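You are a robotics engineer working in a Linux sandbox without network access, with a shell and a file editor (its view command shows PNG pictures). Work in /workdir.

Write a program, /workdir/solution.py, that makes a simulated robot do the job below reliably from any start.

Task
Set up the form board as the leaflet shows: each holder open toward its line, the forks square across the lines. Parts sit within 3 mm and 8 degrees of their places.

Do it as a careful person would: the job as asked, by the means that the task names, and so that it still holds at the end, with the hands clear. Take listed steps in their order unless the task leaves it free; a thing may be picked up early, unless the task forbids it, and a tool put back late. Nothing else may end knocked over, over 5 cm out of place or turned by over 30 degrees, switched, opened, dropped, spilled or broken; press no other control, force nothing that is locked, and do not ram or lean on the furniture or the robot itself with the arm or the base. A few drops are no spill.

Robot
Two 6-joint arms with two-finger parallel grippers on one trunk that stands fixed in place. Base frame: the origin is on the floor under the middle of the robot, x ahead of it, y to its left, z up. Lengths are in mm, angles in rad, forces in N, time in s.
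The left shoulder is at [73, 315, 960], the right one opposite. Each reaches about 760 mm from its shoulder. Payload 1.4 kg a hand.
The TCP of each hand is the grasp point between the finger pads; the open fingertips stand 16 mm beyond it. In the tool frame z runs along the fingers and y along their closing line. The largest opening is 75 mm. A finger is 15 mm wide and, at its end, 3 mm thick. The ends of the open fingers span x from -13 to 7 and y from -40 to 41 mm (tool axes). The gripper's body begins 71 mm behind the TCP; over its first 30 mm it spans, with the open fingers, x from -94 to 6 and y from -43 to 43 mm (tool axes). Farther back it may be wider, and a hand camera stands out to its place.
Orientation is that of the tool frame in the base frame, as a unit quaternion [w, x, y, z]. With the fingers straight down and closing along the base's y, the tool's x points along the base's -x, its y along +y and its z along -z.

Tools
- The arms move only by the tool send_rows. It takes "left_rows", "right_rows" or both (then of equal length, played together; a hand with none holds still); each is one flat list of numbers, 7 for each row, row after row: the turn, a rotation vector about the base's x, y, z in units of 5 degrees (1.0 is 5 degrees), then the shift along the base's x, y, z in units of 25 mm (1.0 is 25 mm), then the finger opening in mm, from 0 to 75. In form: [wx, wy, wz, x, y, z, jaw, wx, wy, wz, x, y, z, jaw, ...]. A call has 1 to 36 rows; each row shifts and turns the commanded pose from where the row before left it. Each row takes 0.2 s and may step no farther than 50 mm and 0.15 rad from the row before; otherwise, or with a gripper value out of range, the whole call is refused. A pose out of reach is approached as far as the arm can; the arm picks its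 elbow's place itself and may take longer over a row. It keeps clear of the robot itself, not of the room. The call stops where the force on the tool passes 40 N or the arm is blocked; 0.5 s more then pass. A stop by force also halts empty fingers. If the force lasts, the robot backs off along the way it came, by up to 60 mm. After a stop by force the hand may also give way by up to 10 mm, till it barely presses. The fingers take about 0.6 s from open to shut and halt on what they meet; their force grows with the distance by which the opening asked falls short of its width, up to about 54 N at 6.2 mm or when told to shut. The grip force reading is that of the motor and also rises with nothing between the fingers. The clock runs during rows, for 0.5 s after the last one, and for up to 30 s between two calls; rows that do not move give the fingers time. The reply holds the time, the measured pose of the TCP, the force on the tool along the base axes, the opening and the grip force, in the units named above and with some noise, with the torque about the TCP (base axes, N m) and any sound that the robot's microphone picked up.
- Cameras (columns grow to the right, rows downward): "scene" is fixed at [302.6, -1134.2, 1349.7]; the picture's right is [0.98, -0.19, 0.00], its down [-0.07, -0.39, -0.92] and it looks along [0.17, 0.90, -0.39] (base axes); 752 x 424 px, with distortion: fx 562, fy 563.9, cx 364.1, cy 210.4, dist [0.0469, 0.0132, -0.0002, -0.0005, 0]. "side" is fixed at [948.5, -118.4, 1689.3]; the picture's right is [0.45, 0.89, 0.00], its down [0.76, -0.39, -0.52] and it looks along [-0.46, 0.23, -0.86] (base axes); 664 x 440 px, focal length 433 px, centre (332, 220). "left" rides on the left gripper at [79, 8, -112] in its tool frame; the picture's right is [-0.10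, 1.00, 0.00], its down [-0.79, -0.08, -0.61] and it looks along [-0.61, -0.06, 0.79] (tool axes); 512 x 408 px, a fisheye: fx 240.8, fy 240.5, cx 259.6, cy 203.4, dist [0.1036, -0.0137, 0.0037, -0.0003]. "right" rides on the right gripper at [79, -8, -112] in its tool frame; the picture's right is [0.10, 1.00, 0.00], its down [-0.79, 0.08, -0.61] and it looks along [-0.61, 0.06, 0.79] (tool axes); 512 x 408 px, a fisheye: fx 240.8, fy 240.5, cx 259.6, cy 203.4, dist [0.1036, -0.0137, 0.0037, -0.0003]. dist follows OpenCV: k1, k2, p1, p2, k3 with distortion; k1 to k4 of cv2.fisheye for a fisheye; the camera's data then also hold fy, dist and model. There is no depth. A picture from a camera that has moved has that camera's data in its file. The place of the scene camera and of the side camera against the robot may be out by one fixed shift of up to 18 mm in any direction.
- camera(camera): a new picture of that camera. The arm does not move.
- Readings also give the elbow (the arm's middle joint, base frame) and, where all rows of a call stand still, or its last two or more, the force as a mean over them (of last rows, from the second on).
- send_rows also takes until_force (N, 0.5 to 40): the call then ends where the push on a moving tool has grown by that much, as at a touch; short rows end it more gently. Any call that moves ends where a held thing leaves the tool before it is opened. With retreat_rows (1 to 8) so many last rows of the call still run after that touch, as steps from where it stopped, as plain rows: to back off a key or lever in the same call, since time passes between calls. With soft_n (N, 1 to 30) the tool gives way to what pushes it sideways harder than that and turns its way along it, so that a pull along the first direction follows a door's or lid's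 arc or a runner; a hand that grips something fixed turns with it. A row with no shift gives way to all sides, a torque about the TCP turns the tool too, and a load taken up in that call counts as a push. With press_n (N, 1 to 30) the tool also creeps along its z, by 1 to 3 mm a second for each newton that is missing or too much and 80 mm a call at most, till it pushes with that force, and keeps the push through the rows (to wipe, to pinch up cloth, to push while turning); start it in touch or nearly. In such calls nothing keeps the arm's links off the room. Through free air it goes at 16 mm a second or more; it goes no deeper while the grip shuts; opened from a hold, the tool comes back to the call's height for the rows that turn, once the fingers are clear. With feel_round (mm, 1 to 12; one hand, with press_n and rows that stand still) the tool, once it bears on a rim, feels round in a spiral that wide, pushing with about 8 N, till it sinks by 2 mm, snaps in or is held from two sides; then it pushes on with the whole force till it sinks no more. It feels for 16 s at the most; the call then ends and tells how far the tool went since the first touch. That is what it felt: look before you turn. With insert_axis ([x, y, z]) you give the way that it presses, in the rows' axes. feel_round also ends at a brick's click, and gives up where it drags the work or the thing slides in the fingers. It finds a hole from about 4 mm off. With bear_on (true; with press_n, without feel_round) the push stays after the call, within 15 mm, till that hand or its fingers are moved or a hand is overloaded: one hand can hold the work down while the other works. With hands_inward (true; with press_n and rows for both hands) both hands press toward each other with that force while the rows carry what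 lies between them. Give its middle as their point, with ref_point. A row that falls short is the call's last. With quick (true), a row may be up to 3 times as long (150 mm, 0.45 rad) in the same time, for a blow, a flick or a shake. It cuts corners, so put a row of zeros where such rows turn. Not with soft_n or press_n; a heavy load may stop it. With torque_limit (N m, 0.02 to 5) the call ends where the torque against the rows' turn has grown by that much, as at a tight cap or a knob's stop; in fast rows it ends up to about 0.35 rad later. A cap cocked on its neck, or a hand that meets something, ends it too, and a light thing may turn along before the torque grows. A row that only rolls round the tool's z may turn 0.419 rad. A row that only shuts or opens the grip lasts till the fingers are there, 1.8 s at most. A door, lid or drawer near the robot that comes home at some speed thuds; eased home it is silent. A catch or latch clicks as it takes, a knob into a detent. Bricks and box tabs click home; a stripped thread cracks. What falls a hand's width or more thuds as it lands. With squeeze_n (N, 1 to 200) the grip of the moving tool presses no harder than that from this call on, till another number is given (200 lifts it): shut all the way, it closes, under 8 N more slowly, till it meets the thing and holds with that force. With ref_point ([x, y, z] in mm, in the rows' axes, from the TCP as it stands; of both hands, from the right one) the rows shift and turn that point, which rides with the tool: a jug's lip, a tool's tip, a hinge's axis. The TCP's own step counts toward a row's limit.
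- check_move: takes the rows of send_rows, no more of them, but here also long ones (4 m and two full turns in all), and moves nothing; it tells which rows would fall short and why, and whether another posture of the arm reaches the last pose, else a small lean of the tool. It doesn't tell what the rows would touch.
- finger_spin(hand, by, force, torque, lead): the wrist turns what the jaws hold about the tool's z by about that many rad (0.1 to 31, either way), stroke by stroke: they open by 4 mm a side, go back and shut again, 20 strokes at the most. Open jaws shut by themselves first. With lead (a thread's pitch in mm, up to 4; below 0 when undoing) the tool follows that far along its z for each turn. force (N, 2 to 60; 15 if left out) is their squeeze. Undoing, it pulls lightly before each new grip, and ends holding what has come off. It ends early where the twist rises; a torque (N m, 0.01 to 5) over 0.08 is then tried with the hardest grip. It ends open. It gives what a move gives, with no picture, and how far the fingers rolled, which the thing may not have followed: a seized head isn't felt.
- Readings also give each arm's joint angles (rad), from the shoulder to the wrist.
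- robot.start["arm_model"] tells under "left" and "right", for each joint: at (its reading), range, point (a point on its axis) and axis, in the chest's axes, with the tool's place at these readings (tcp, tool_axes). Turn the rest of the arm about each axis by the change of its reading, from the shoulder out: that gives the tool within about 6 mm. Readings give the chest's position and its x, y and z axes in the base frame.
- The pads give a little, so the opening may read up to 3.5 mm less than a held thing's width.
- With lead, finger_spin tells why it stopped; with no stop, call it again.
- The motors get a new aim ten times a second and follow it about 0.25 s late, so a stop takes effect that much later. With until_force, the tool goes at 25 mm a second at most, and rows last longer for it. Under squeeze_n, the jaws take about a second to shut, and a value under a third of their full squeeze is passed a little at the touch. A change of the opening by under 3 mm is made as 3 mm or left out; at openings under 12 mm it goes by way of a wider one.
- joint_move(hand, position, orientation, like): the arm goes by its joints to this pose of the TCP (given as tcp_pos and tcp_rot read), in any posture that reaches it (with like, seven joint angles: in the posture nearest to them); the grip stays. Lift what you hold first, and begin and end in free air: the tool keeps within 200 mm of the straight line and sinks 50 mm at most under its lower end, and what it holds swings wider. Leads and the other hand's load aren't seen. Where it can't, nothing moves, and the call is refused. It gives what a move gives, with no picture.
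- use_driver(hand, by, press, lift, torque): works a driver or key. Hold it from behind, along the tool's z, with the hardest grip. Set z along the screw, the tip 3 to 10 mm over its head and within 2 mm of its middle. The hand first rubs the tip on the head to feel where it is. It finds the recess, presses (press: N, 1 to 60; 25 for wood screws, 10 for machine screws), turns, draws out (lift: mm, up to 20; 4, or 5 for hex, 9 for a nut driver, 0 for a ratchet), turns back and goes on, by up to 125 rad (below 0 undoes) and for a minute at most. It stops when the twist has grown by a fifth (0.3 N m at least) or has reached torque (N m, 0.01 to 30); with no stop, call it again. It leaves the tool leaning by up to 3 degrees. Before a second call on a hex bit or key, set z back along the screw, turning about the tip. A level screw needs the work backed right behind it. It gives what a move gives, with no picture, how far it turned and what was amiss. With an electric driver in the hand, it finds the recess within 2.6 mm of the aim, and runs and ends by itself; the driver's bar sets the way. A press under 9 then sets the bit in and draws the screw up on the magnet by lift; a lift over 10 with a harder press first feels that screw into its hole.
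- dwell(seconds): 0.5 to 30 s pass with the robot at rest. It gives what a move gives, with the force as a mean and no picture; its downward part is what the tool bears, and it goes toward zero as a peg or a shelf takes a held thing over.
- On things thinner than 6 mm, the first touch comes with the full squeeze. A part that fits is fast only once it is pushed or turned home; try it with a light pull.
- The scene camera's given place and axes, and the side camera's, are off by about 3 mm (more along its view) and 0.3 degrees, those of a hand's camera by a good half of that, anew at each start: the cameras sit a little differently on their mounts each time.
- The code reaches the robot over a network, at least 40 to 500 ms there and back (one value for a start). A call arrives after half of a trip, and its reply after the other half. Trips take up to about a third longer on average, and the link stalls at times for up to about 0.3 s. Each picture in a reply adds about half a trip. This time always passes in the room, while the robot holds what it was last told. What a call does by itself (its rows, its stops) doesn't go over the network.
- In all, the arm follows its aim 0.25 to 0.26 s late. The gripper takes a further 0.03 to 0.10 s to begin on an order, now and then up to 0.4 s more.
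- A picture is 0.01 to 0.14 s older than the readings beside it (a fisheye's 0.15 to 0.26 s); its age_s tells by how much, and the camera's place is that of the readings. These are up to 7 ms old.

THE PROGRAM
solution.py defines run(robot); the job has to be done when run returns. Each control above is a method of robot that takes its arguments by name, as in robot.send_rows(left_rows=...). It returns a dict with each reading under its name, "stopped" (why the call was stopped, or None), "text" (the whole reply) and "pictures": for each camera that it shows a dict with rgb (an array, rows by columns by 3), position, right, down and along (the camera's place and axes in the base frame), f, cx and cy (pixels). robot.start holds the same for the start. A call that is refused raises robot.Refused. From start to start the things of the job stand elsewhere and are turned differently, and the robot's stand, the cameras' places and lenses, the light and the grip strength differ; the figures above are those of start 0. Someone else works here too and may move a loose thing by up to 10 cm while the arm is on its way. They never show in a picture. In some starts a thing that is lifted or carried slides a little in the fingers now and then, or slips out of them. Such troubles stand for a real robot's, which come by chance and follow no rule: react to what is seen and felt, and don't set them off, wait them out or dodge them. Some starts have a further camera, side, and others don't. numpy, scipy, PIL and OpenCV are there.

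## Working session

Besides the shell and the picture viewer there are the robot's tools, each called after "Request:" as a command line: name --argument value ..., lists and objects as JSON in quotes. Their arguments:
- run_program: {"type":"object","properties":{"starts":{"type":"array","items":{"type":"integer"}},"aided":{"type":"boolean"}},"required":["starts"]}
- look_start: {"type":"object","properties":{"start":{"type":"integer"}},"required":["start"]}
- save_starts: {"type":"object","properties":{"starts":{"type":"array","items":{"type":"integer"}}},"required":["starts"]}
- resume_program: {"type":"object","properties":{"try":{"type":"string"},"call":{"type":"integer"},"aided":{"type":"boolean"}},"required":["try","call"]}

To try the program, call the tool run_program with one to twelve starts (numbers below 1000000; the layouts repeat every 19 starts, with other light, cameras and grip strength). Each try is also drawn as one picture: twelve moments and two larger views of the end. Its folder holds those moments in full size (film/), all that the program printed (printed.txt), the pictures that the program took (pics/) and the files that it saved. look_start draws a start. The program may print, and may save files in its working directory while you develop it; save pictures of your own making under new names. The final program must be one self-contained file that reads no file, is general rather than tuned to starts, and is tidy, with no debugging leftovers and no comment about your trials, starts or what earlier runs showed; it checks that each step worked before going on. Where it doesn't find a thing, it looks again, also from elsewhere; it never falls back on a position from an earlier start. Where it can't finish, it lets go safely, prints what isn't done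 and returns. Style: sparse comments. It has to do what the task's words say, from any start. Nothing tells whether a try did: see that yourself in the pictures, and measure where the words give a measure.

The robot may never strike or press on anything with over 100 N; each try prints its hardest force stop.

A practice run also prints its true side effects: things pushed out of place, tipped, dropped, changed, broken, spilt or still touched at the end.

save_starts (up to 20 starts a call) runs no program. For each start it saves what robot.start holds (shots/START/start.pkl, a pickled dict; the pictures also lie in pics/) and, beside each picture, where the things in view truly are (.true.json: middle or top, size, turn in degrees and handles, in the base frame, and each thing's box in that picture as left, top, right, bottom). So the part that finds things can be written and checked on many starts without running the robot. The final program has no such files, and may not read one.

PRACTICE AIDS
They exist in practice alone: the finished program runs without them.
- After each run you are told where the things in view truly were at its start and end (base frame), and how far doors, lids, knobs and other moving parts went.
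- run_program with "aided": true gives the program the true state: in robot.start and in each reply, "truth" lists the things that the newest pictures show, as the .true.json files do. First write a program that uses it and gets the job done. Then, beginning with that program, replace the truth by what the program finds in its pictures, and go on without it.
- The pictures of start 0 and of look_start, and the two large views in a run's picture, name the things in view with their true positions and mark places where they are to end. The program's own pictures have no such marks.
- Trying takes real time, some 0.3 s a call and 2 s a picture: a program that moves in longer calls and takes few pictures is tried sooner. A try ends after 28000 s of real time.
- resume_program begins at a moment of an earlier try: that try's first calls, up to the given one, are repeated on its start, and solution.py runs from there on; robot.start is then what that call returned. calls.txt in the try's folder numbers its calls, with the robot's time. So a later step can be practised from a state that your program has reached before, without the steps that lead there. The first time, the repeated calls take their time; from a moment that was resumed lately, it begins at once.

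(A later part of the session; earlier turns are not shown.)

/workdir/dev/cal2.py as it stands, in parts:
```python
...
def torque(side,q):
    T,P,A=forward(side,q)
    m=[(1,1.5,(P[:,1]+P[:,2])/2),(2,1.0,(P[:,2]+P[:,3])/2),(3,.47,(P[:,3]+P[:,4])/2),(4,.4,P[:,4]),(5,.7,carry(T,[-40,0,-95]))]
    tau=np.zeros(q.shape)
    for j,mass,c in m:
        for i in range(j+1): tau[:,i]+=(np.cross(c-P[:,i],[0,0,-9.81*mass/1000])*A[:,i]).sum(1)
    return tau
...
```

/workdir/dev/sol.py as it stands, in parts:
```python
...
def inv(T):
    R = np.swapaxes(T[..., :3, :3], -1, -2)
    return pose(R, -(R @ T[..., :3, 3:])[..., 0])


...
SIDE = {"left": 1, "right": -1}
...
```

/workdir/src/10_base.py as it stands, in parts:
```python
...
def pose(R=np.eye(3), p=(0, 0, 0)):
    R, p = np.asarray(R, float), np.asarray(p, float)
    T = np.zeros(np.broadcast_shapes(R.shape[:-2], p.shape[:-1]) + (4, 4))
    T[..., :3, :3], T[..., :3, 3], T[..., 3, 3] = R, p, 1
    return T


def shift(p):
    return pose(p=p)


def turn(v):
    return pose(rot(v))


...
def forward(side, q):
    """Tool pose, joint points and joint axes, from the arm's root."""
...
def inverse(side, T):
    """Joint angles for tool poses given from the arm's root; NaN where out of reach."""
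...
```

View /workdir/v/s.png

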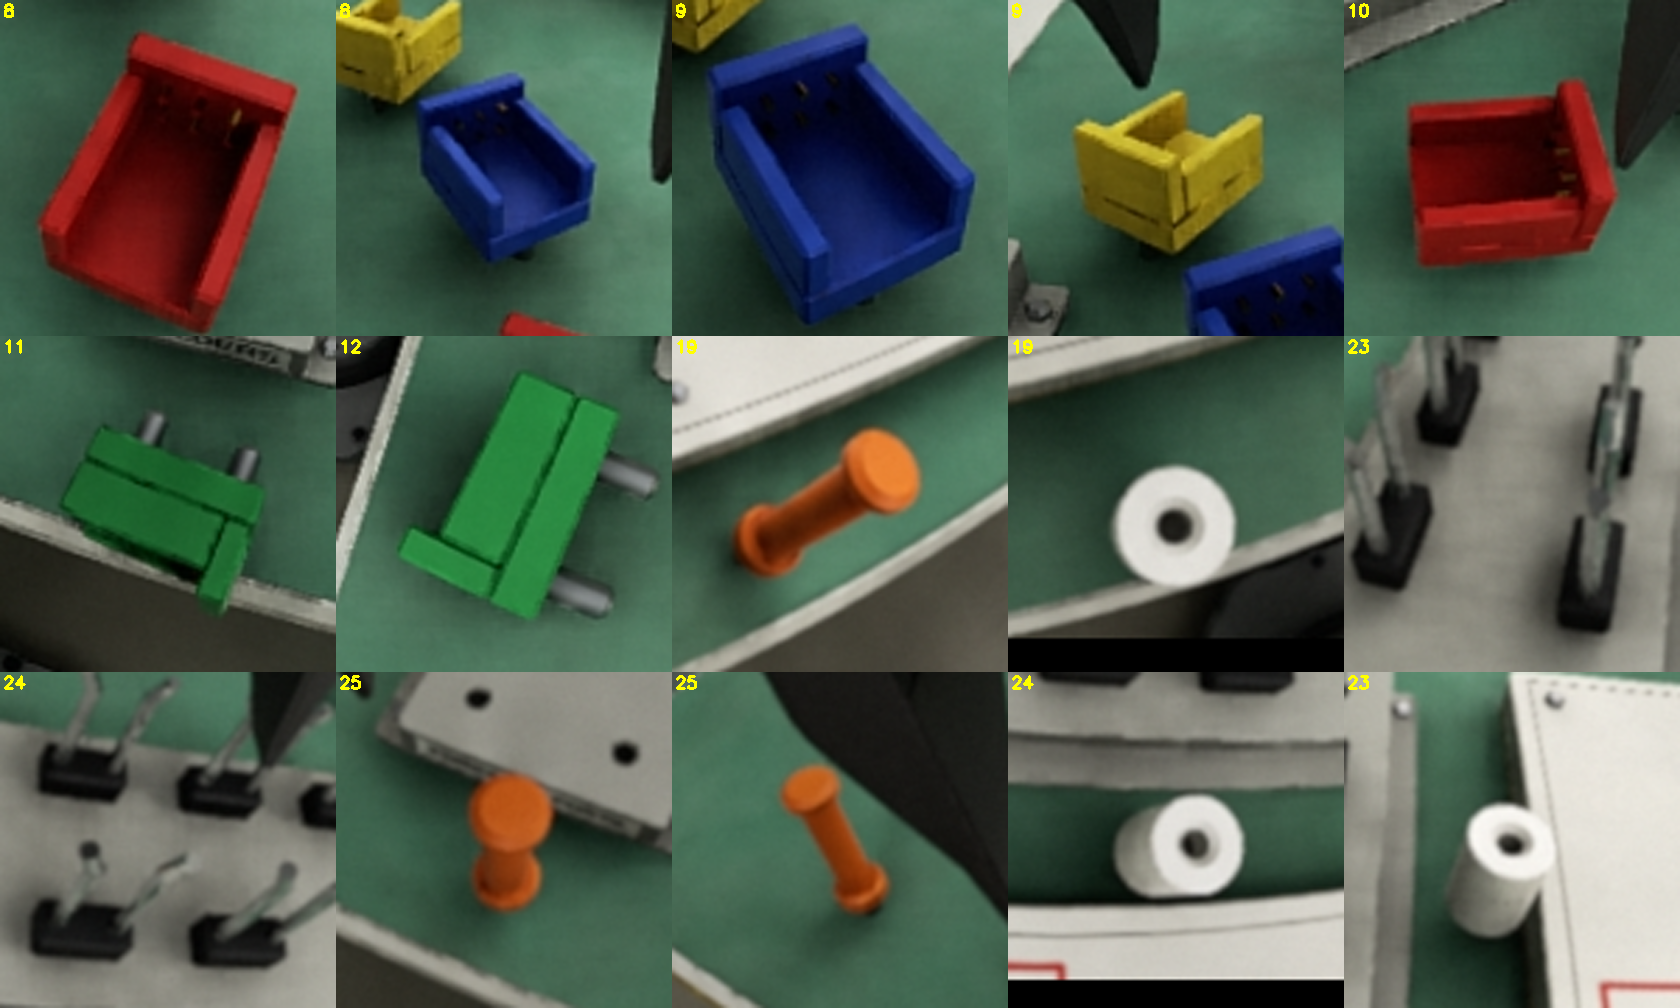

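```bash
cd /workdir/dev && cat > z2.py <<'E'
exec(open('cal2.py').read().split('for s in (1,2,3,7):')[0])
import cv2
img=np.full((900,1500,3),255,np.uint8);cols=[(255,0,0),(0,160,0),(0,0,255),(0,0,0),(255,0,255),(0,200,200),(200,200,0),(120,120,120)]
k=0
for s in (1,2,3,7):
  for h in SIDE:
    E=[d for d in D if d['s']==s and d['h']==h];side=SIDE[h];root=np.array([60,300*side,960.])
    Tt=np.array([d['Tt'] for d in E]);Tc=np.array([d['Tc'] for d in E]);C=inv(Tt)@Tc;C=pose(Rotation.from_matrix(C[:,:3,:3]).mean().as_matrix(),C[:,:3,3].mean(0))
    q=inverse(side,shift(-root)@Tc@inv(C));tau=torque(side,q);lag=(np.array([d['qc'] for d in E])-q)*1e3;dq=np.array([d['qc']-d['q0'] for d in E])
    o=''
    for j in range(6):
        m=abs(dq[:,j])>.06;sg=np.sign(dq[m,j]);A=np.c_[sg,np.ones(m.sum())];c=np.linalg.lstsq(A,lag[m,j],rcond=None)[0]
        o+=' j%d F%.1f b%.1f sd%.1f |'%(j+1,*c,(lag[m,j]-A@c).std())
        for t,l,g in zip(tau[m,j],lag[m,j],sg):
            x=(t/[1,14,8,2,1.2,.3][j]*(0.45 if j in(0,4,5) else .9)+(.5 if j in(0,4,5) else .05)) if j else np.random.rand()
            cv2.circle(img,(int(j%3*500+x*480),int(j//3*450+225-l*8)),3,cols[k],-1 if g>0 else 1)
    print(s,h,o);k+=1
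for j in range(6): cv2.rectangle(img,(j%3*500,j//3*450),(j%3*500+500,j//3*450+225),0)
cv2.imwrite('../v/s.png',img)
E
python3 z2.py
```

```text
1 left  j1 F5.0 b-0.0 sd2.1 | j2 F13.2 b1.9 sd4.6 | j3 F8.7 b-1.8 sd7.1 | j4 F7.2 b-0.4 sd5.6 | j5 F8.0 b2.5 sd3.1 | j6 F7.2 b0.4 sd3.1 |
1 right  j1 F5.9 b1.4 sd2.4 | j2 F12.1 b-5.9 sd8.1 | j3 F7.4 b9.3 sd16.7 | j4 F5.4 b-6.3 sd10.2 | j5 F8.7 b-0.1 sd3.2 | j6 F7.4 b1.3 sd2.9 |
2 left  j1 F3.9 b-2.0 sd1.4 | j2 F11.7 b-2.6 sd4.4 | j3 F7.5 b0.9 sd4.9 | j4 F7.6 b0.4 sd4.5 | j5 F9.0 b-2.0 sd2.0 | j6 F6.4 b-0.9 sd2.5 |
2 right  j1 F4.0 b-0.1 sd1.1 | j2 F13.6 b1.3 sd5.2 | j3 F9.3 b-5.0 sd8.2 | j4 F6.5 b2.3 sd5.8 | j5 F9.3 b-0.0 sd1.9 | j6 F9.0 b-0.0 sd2.3 |
3 left  j1 F4.5 b0.4 sd1.7 | j2 F13.0 b-2.4 sd4.1 | j3 F5.8 b0.7 sd7.2 | j4 F6.4 b1.0 sd4.9 | j5 F8.7 b0.9 sd4.0 | j6 F6.1 b1.7 sd2.6 |
3 right  j1 F4.2 b0.1 sd2.3 | j2 F14.1 b4.6 sd4.4 | j3 F12.2 b-7.3 sd6.4 | j4 F6.3 b1.7 sd5.7 | j5 F9.7 b0.9 sd2.8 | j6 F6.7 b-1.1 sd2.3 |
7 left  j1 F3.9 b0.7 sd2.0 | j2 F15.7 b0.0 sd3.9 | j3 F10.2 b-1.5 sd6.6 | j4 F10.5 b-0.7 sd6.0 | j5 F8.2 b2.7 sd3.4 | j6 F8.0 b0.2 sd2.5 |
7 right  j1 F3.1 b0.0 sd2.1 | j2 F10.6 b1.2 sd6.3 | j3 F7.9 b-0.5 sd11.8 | j4 F5.8 b-2.5 sd8.2 | j5 F9.8 b-1.8 sd2.9 | j6 F8.9 b-0.1 sd2.7 |
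```

View /workdir/v/s.png

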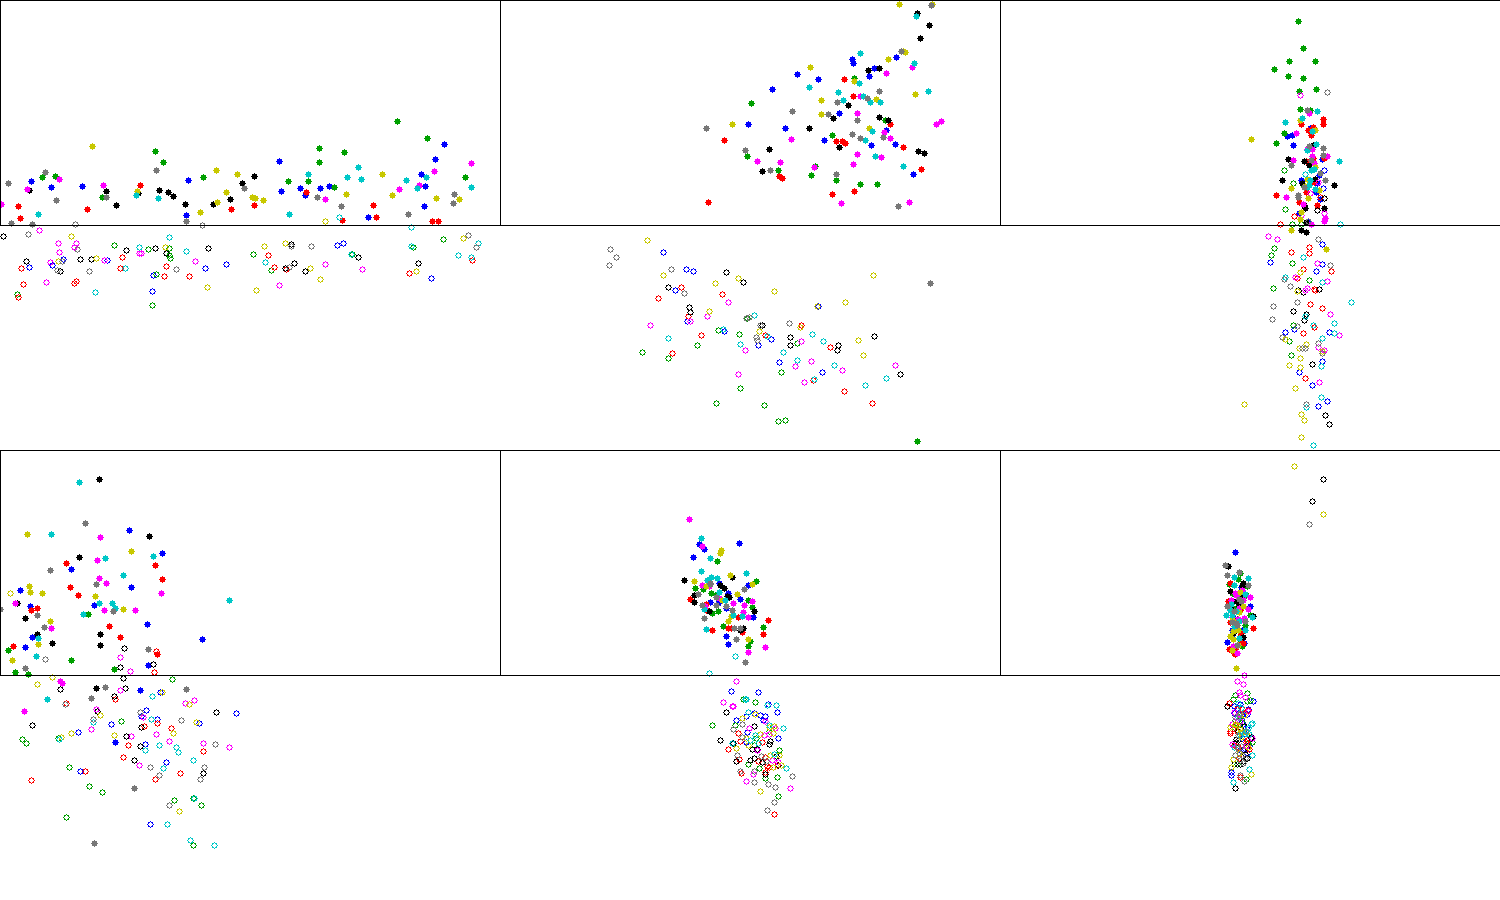

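```bash
cd /workdir/dev && cat > z3.py <<'E'
exec(open('cal2.py').read().split('for s in (1,2,3,7):')[0])
for s in (1,2,3,7):
  for h in SIDE:
    E=[d for d in D if d['s']==s and d['h']==h];side=SIDE[h];root=np.array([60,300*side,960.])
    Tt=np.array([d['Tt'] for d in E]);Tc=np.array([d['Tc'] for d in E]);C=inv(Tt)@Tc;C=pose(Rotation.from_matrix(C[:,:3,:3]).mean().as_matrix(),C[:,:3,3].mean(0))
    q=inverse(side,shift(-root)@Tc@inv(C));tau=torque(side,q);qc=np.array([d['qc'] for d in E]);dq=np.array([d['qc']-d['q0'] for d in E]);m=abs(dq)>.06
    Tcm=forward(side,qc)[0]
    def err(x):
        lag=(inverse(side,shift(x[3:6])@Tcm@turn(x[:3]*1e-3))-q)*1e3
        return np.nan_to_num(lag-np.sign(dq)*(x[6:12]+x[12:18]*abs(tau))-x[18:24]*tau)*m
    r=least_squares(lambda x:np.r_[err(x).ravel()/2,x[12:]/2],np.zeros(24),loss='soft_l1');e=err(r.x)
    print(s,h,'off',r.x[:6],'F0',r.x[6:12],'Ft',r.x[12:18],'sag',r.x[18:],'sd',np.sqrt((e**2).sum(0)/m.sum(0)))
print(tau.min(0),tau.max(0))
E
python3 z3.py
```

```text
1 left off [ 2.1 -2.5  0.7  0.1 -0.6  0.4] F0 [ 4.8  5.8 13.8  8.1  7.5  7.2] Ft [-0.   1.  -0.7 -1.9  0.8 -0. ] sag [ 0.   0.  -1.   0.9 -1.1  0. ] sd [1.9 3.7 5.4 4.8 3.1 2.7]
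1 right off [-2.1  2.5  1.2  1.9 -0.2  0.2] F0 [4.9 0.2 0.2 6.6 7.6 6.9] Ft [-0.   1.7  2.4  1.3  0.7 -0. ] sag [ 0.   0.  -0.9 -4.3 -1.1 -0. ] sd [2.6 3.1 5.2 4.2 3.9 2.7]
2 left off [-1.1  0.2  1.6  0.4 -1.3 -0.2] F0 [ 3.1  1.7 -0.4  9.1  8.2  5.8] Ft [ 0.   1.2  1.7 -0.7  0.8 -0. ] sag [-0.  -0.  -0.9  3.3 -1.7 -0.1] sd [1.6 3.1 3.8 3.  2.2 2.1]
2 right off [ 1.3 -1.2 -0.1 -0.3 -0.3 -0.1] F0 [4.1 2.8 8.5 5.8 9.  9.2] Ft [-0.   1.1 -0.2  0.7  0.3 -0. ] sag [ 0.  -0.3  0.1  0.3 -1.1 -0.1] sd [1.3 3.2 6.3 5.3 2.1 2.4]
3 left off [-0.7 -3.4  2.1  0.6 -0.2  0. ] F0 [ 4.7  4.6 -6.2  5.9  8.3  6.2] Ft [0.  1.  2.6 5.1 1.  0. ] sag [-0.  -0.3 -0.2 -0.8 -6.1 -0.1] sd [1.3 2.9 5.9 3.6 2.6 2.6]
3 right off [ 0.2  0.2  2.  -0.4 -0.6 -0.1] F0 [ 4.1  3.2 24.6  5.   9.3  6.4] Ft [-0.   1.1 -2.6  2.4  0.9 -0. ] sag [-0.   0.  -0.6  0.2 -0.9  0.1] sd [2.4 3.4 5.5 5.  3.  2.3]
7 left off [ 1.3 -2.6 -1.1 -0.3  0.9  1. ] F0 [ 4.1 15.6 12.   7.7  7.9  8.3] Ft [-0.   0.1 -0.6  4.   0.4  0. ] sag [ 0.  -0.6  0.5  0.2 -1.2 -0. ] sd [2.  3.1 5.7 4.5 2.8 2.5]
7 right off [ 1.7  0.4 -0.9 -1.  -0.2 -0. ] F0 [ 3.8  3.5 16.8  4.5  9.3  8.5] Ft [-0.   1.  -1.9 -0.6  2.6  0. ] sag [ 0.  -0.6  0.8 -5.  -3.6 -0. ] sd [ 2.3  4.8 10.1  6.7  2.7  2.5]
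[ 0.   2.8  4.6 -0.2 -0.2 -0. ] [ 0.  13.2  5.7  0.9  0.3  0. ]
```

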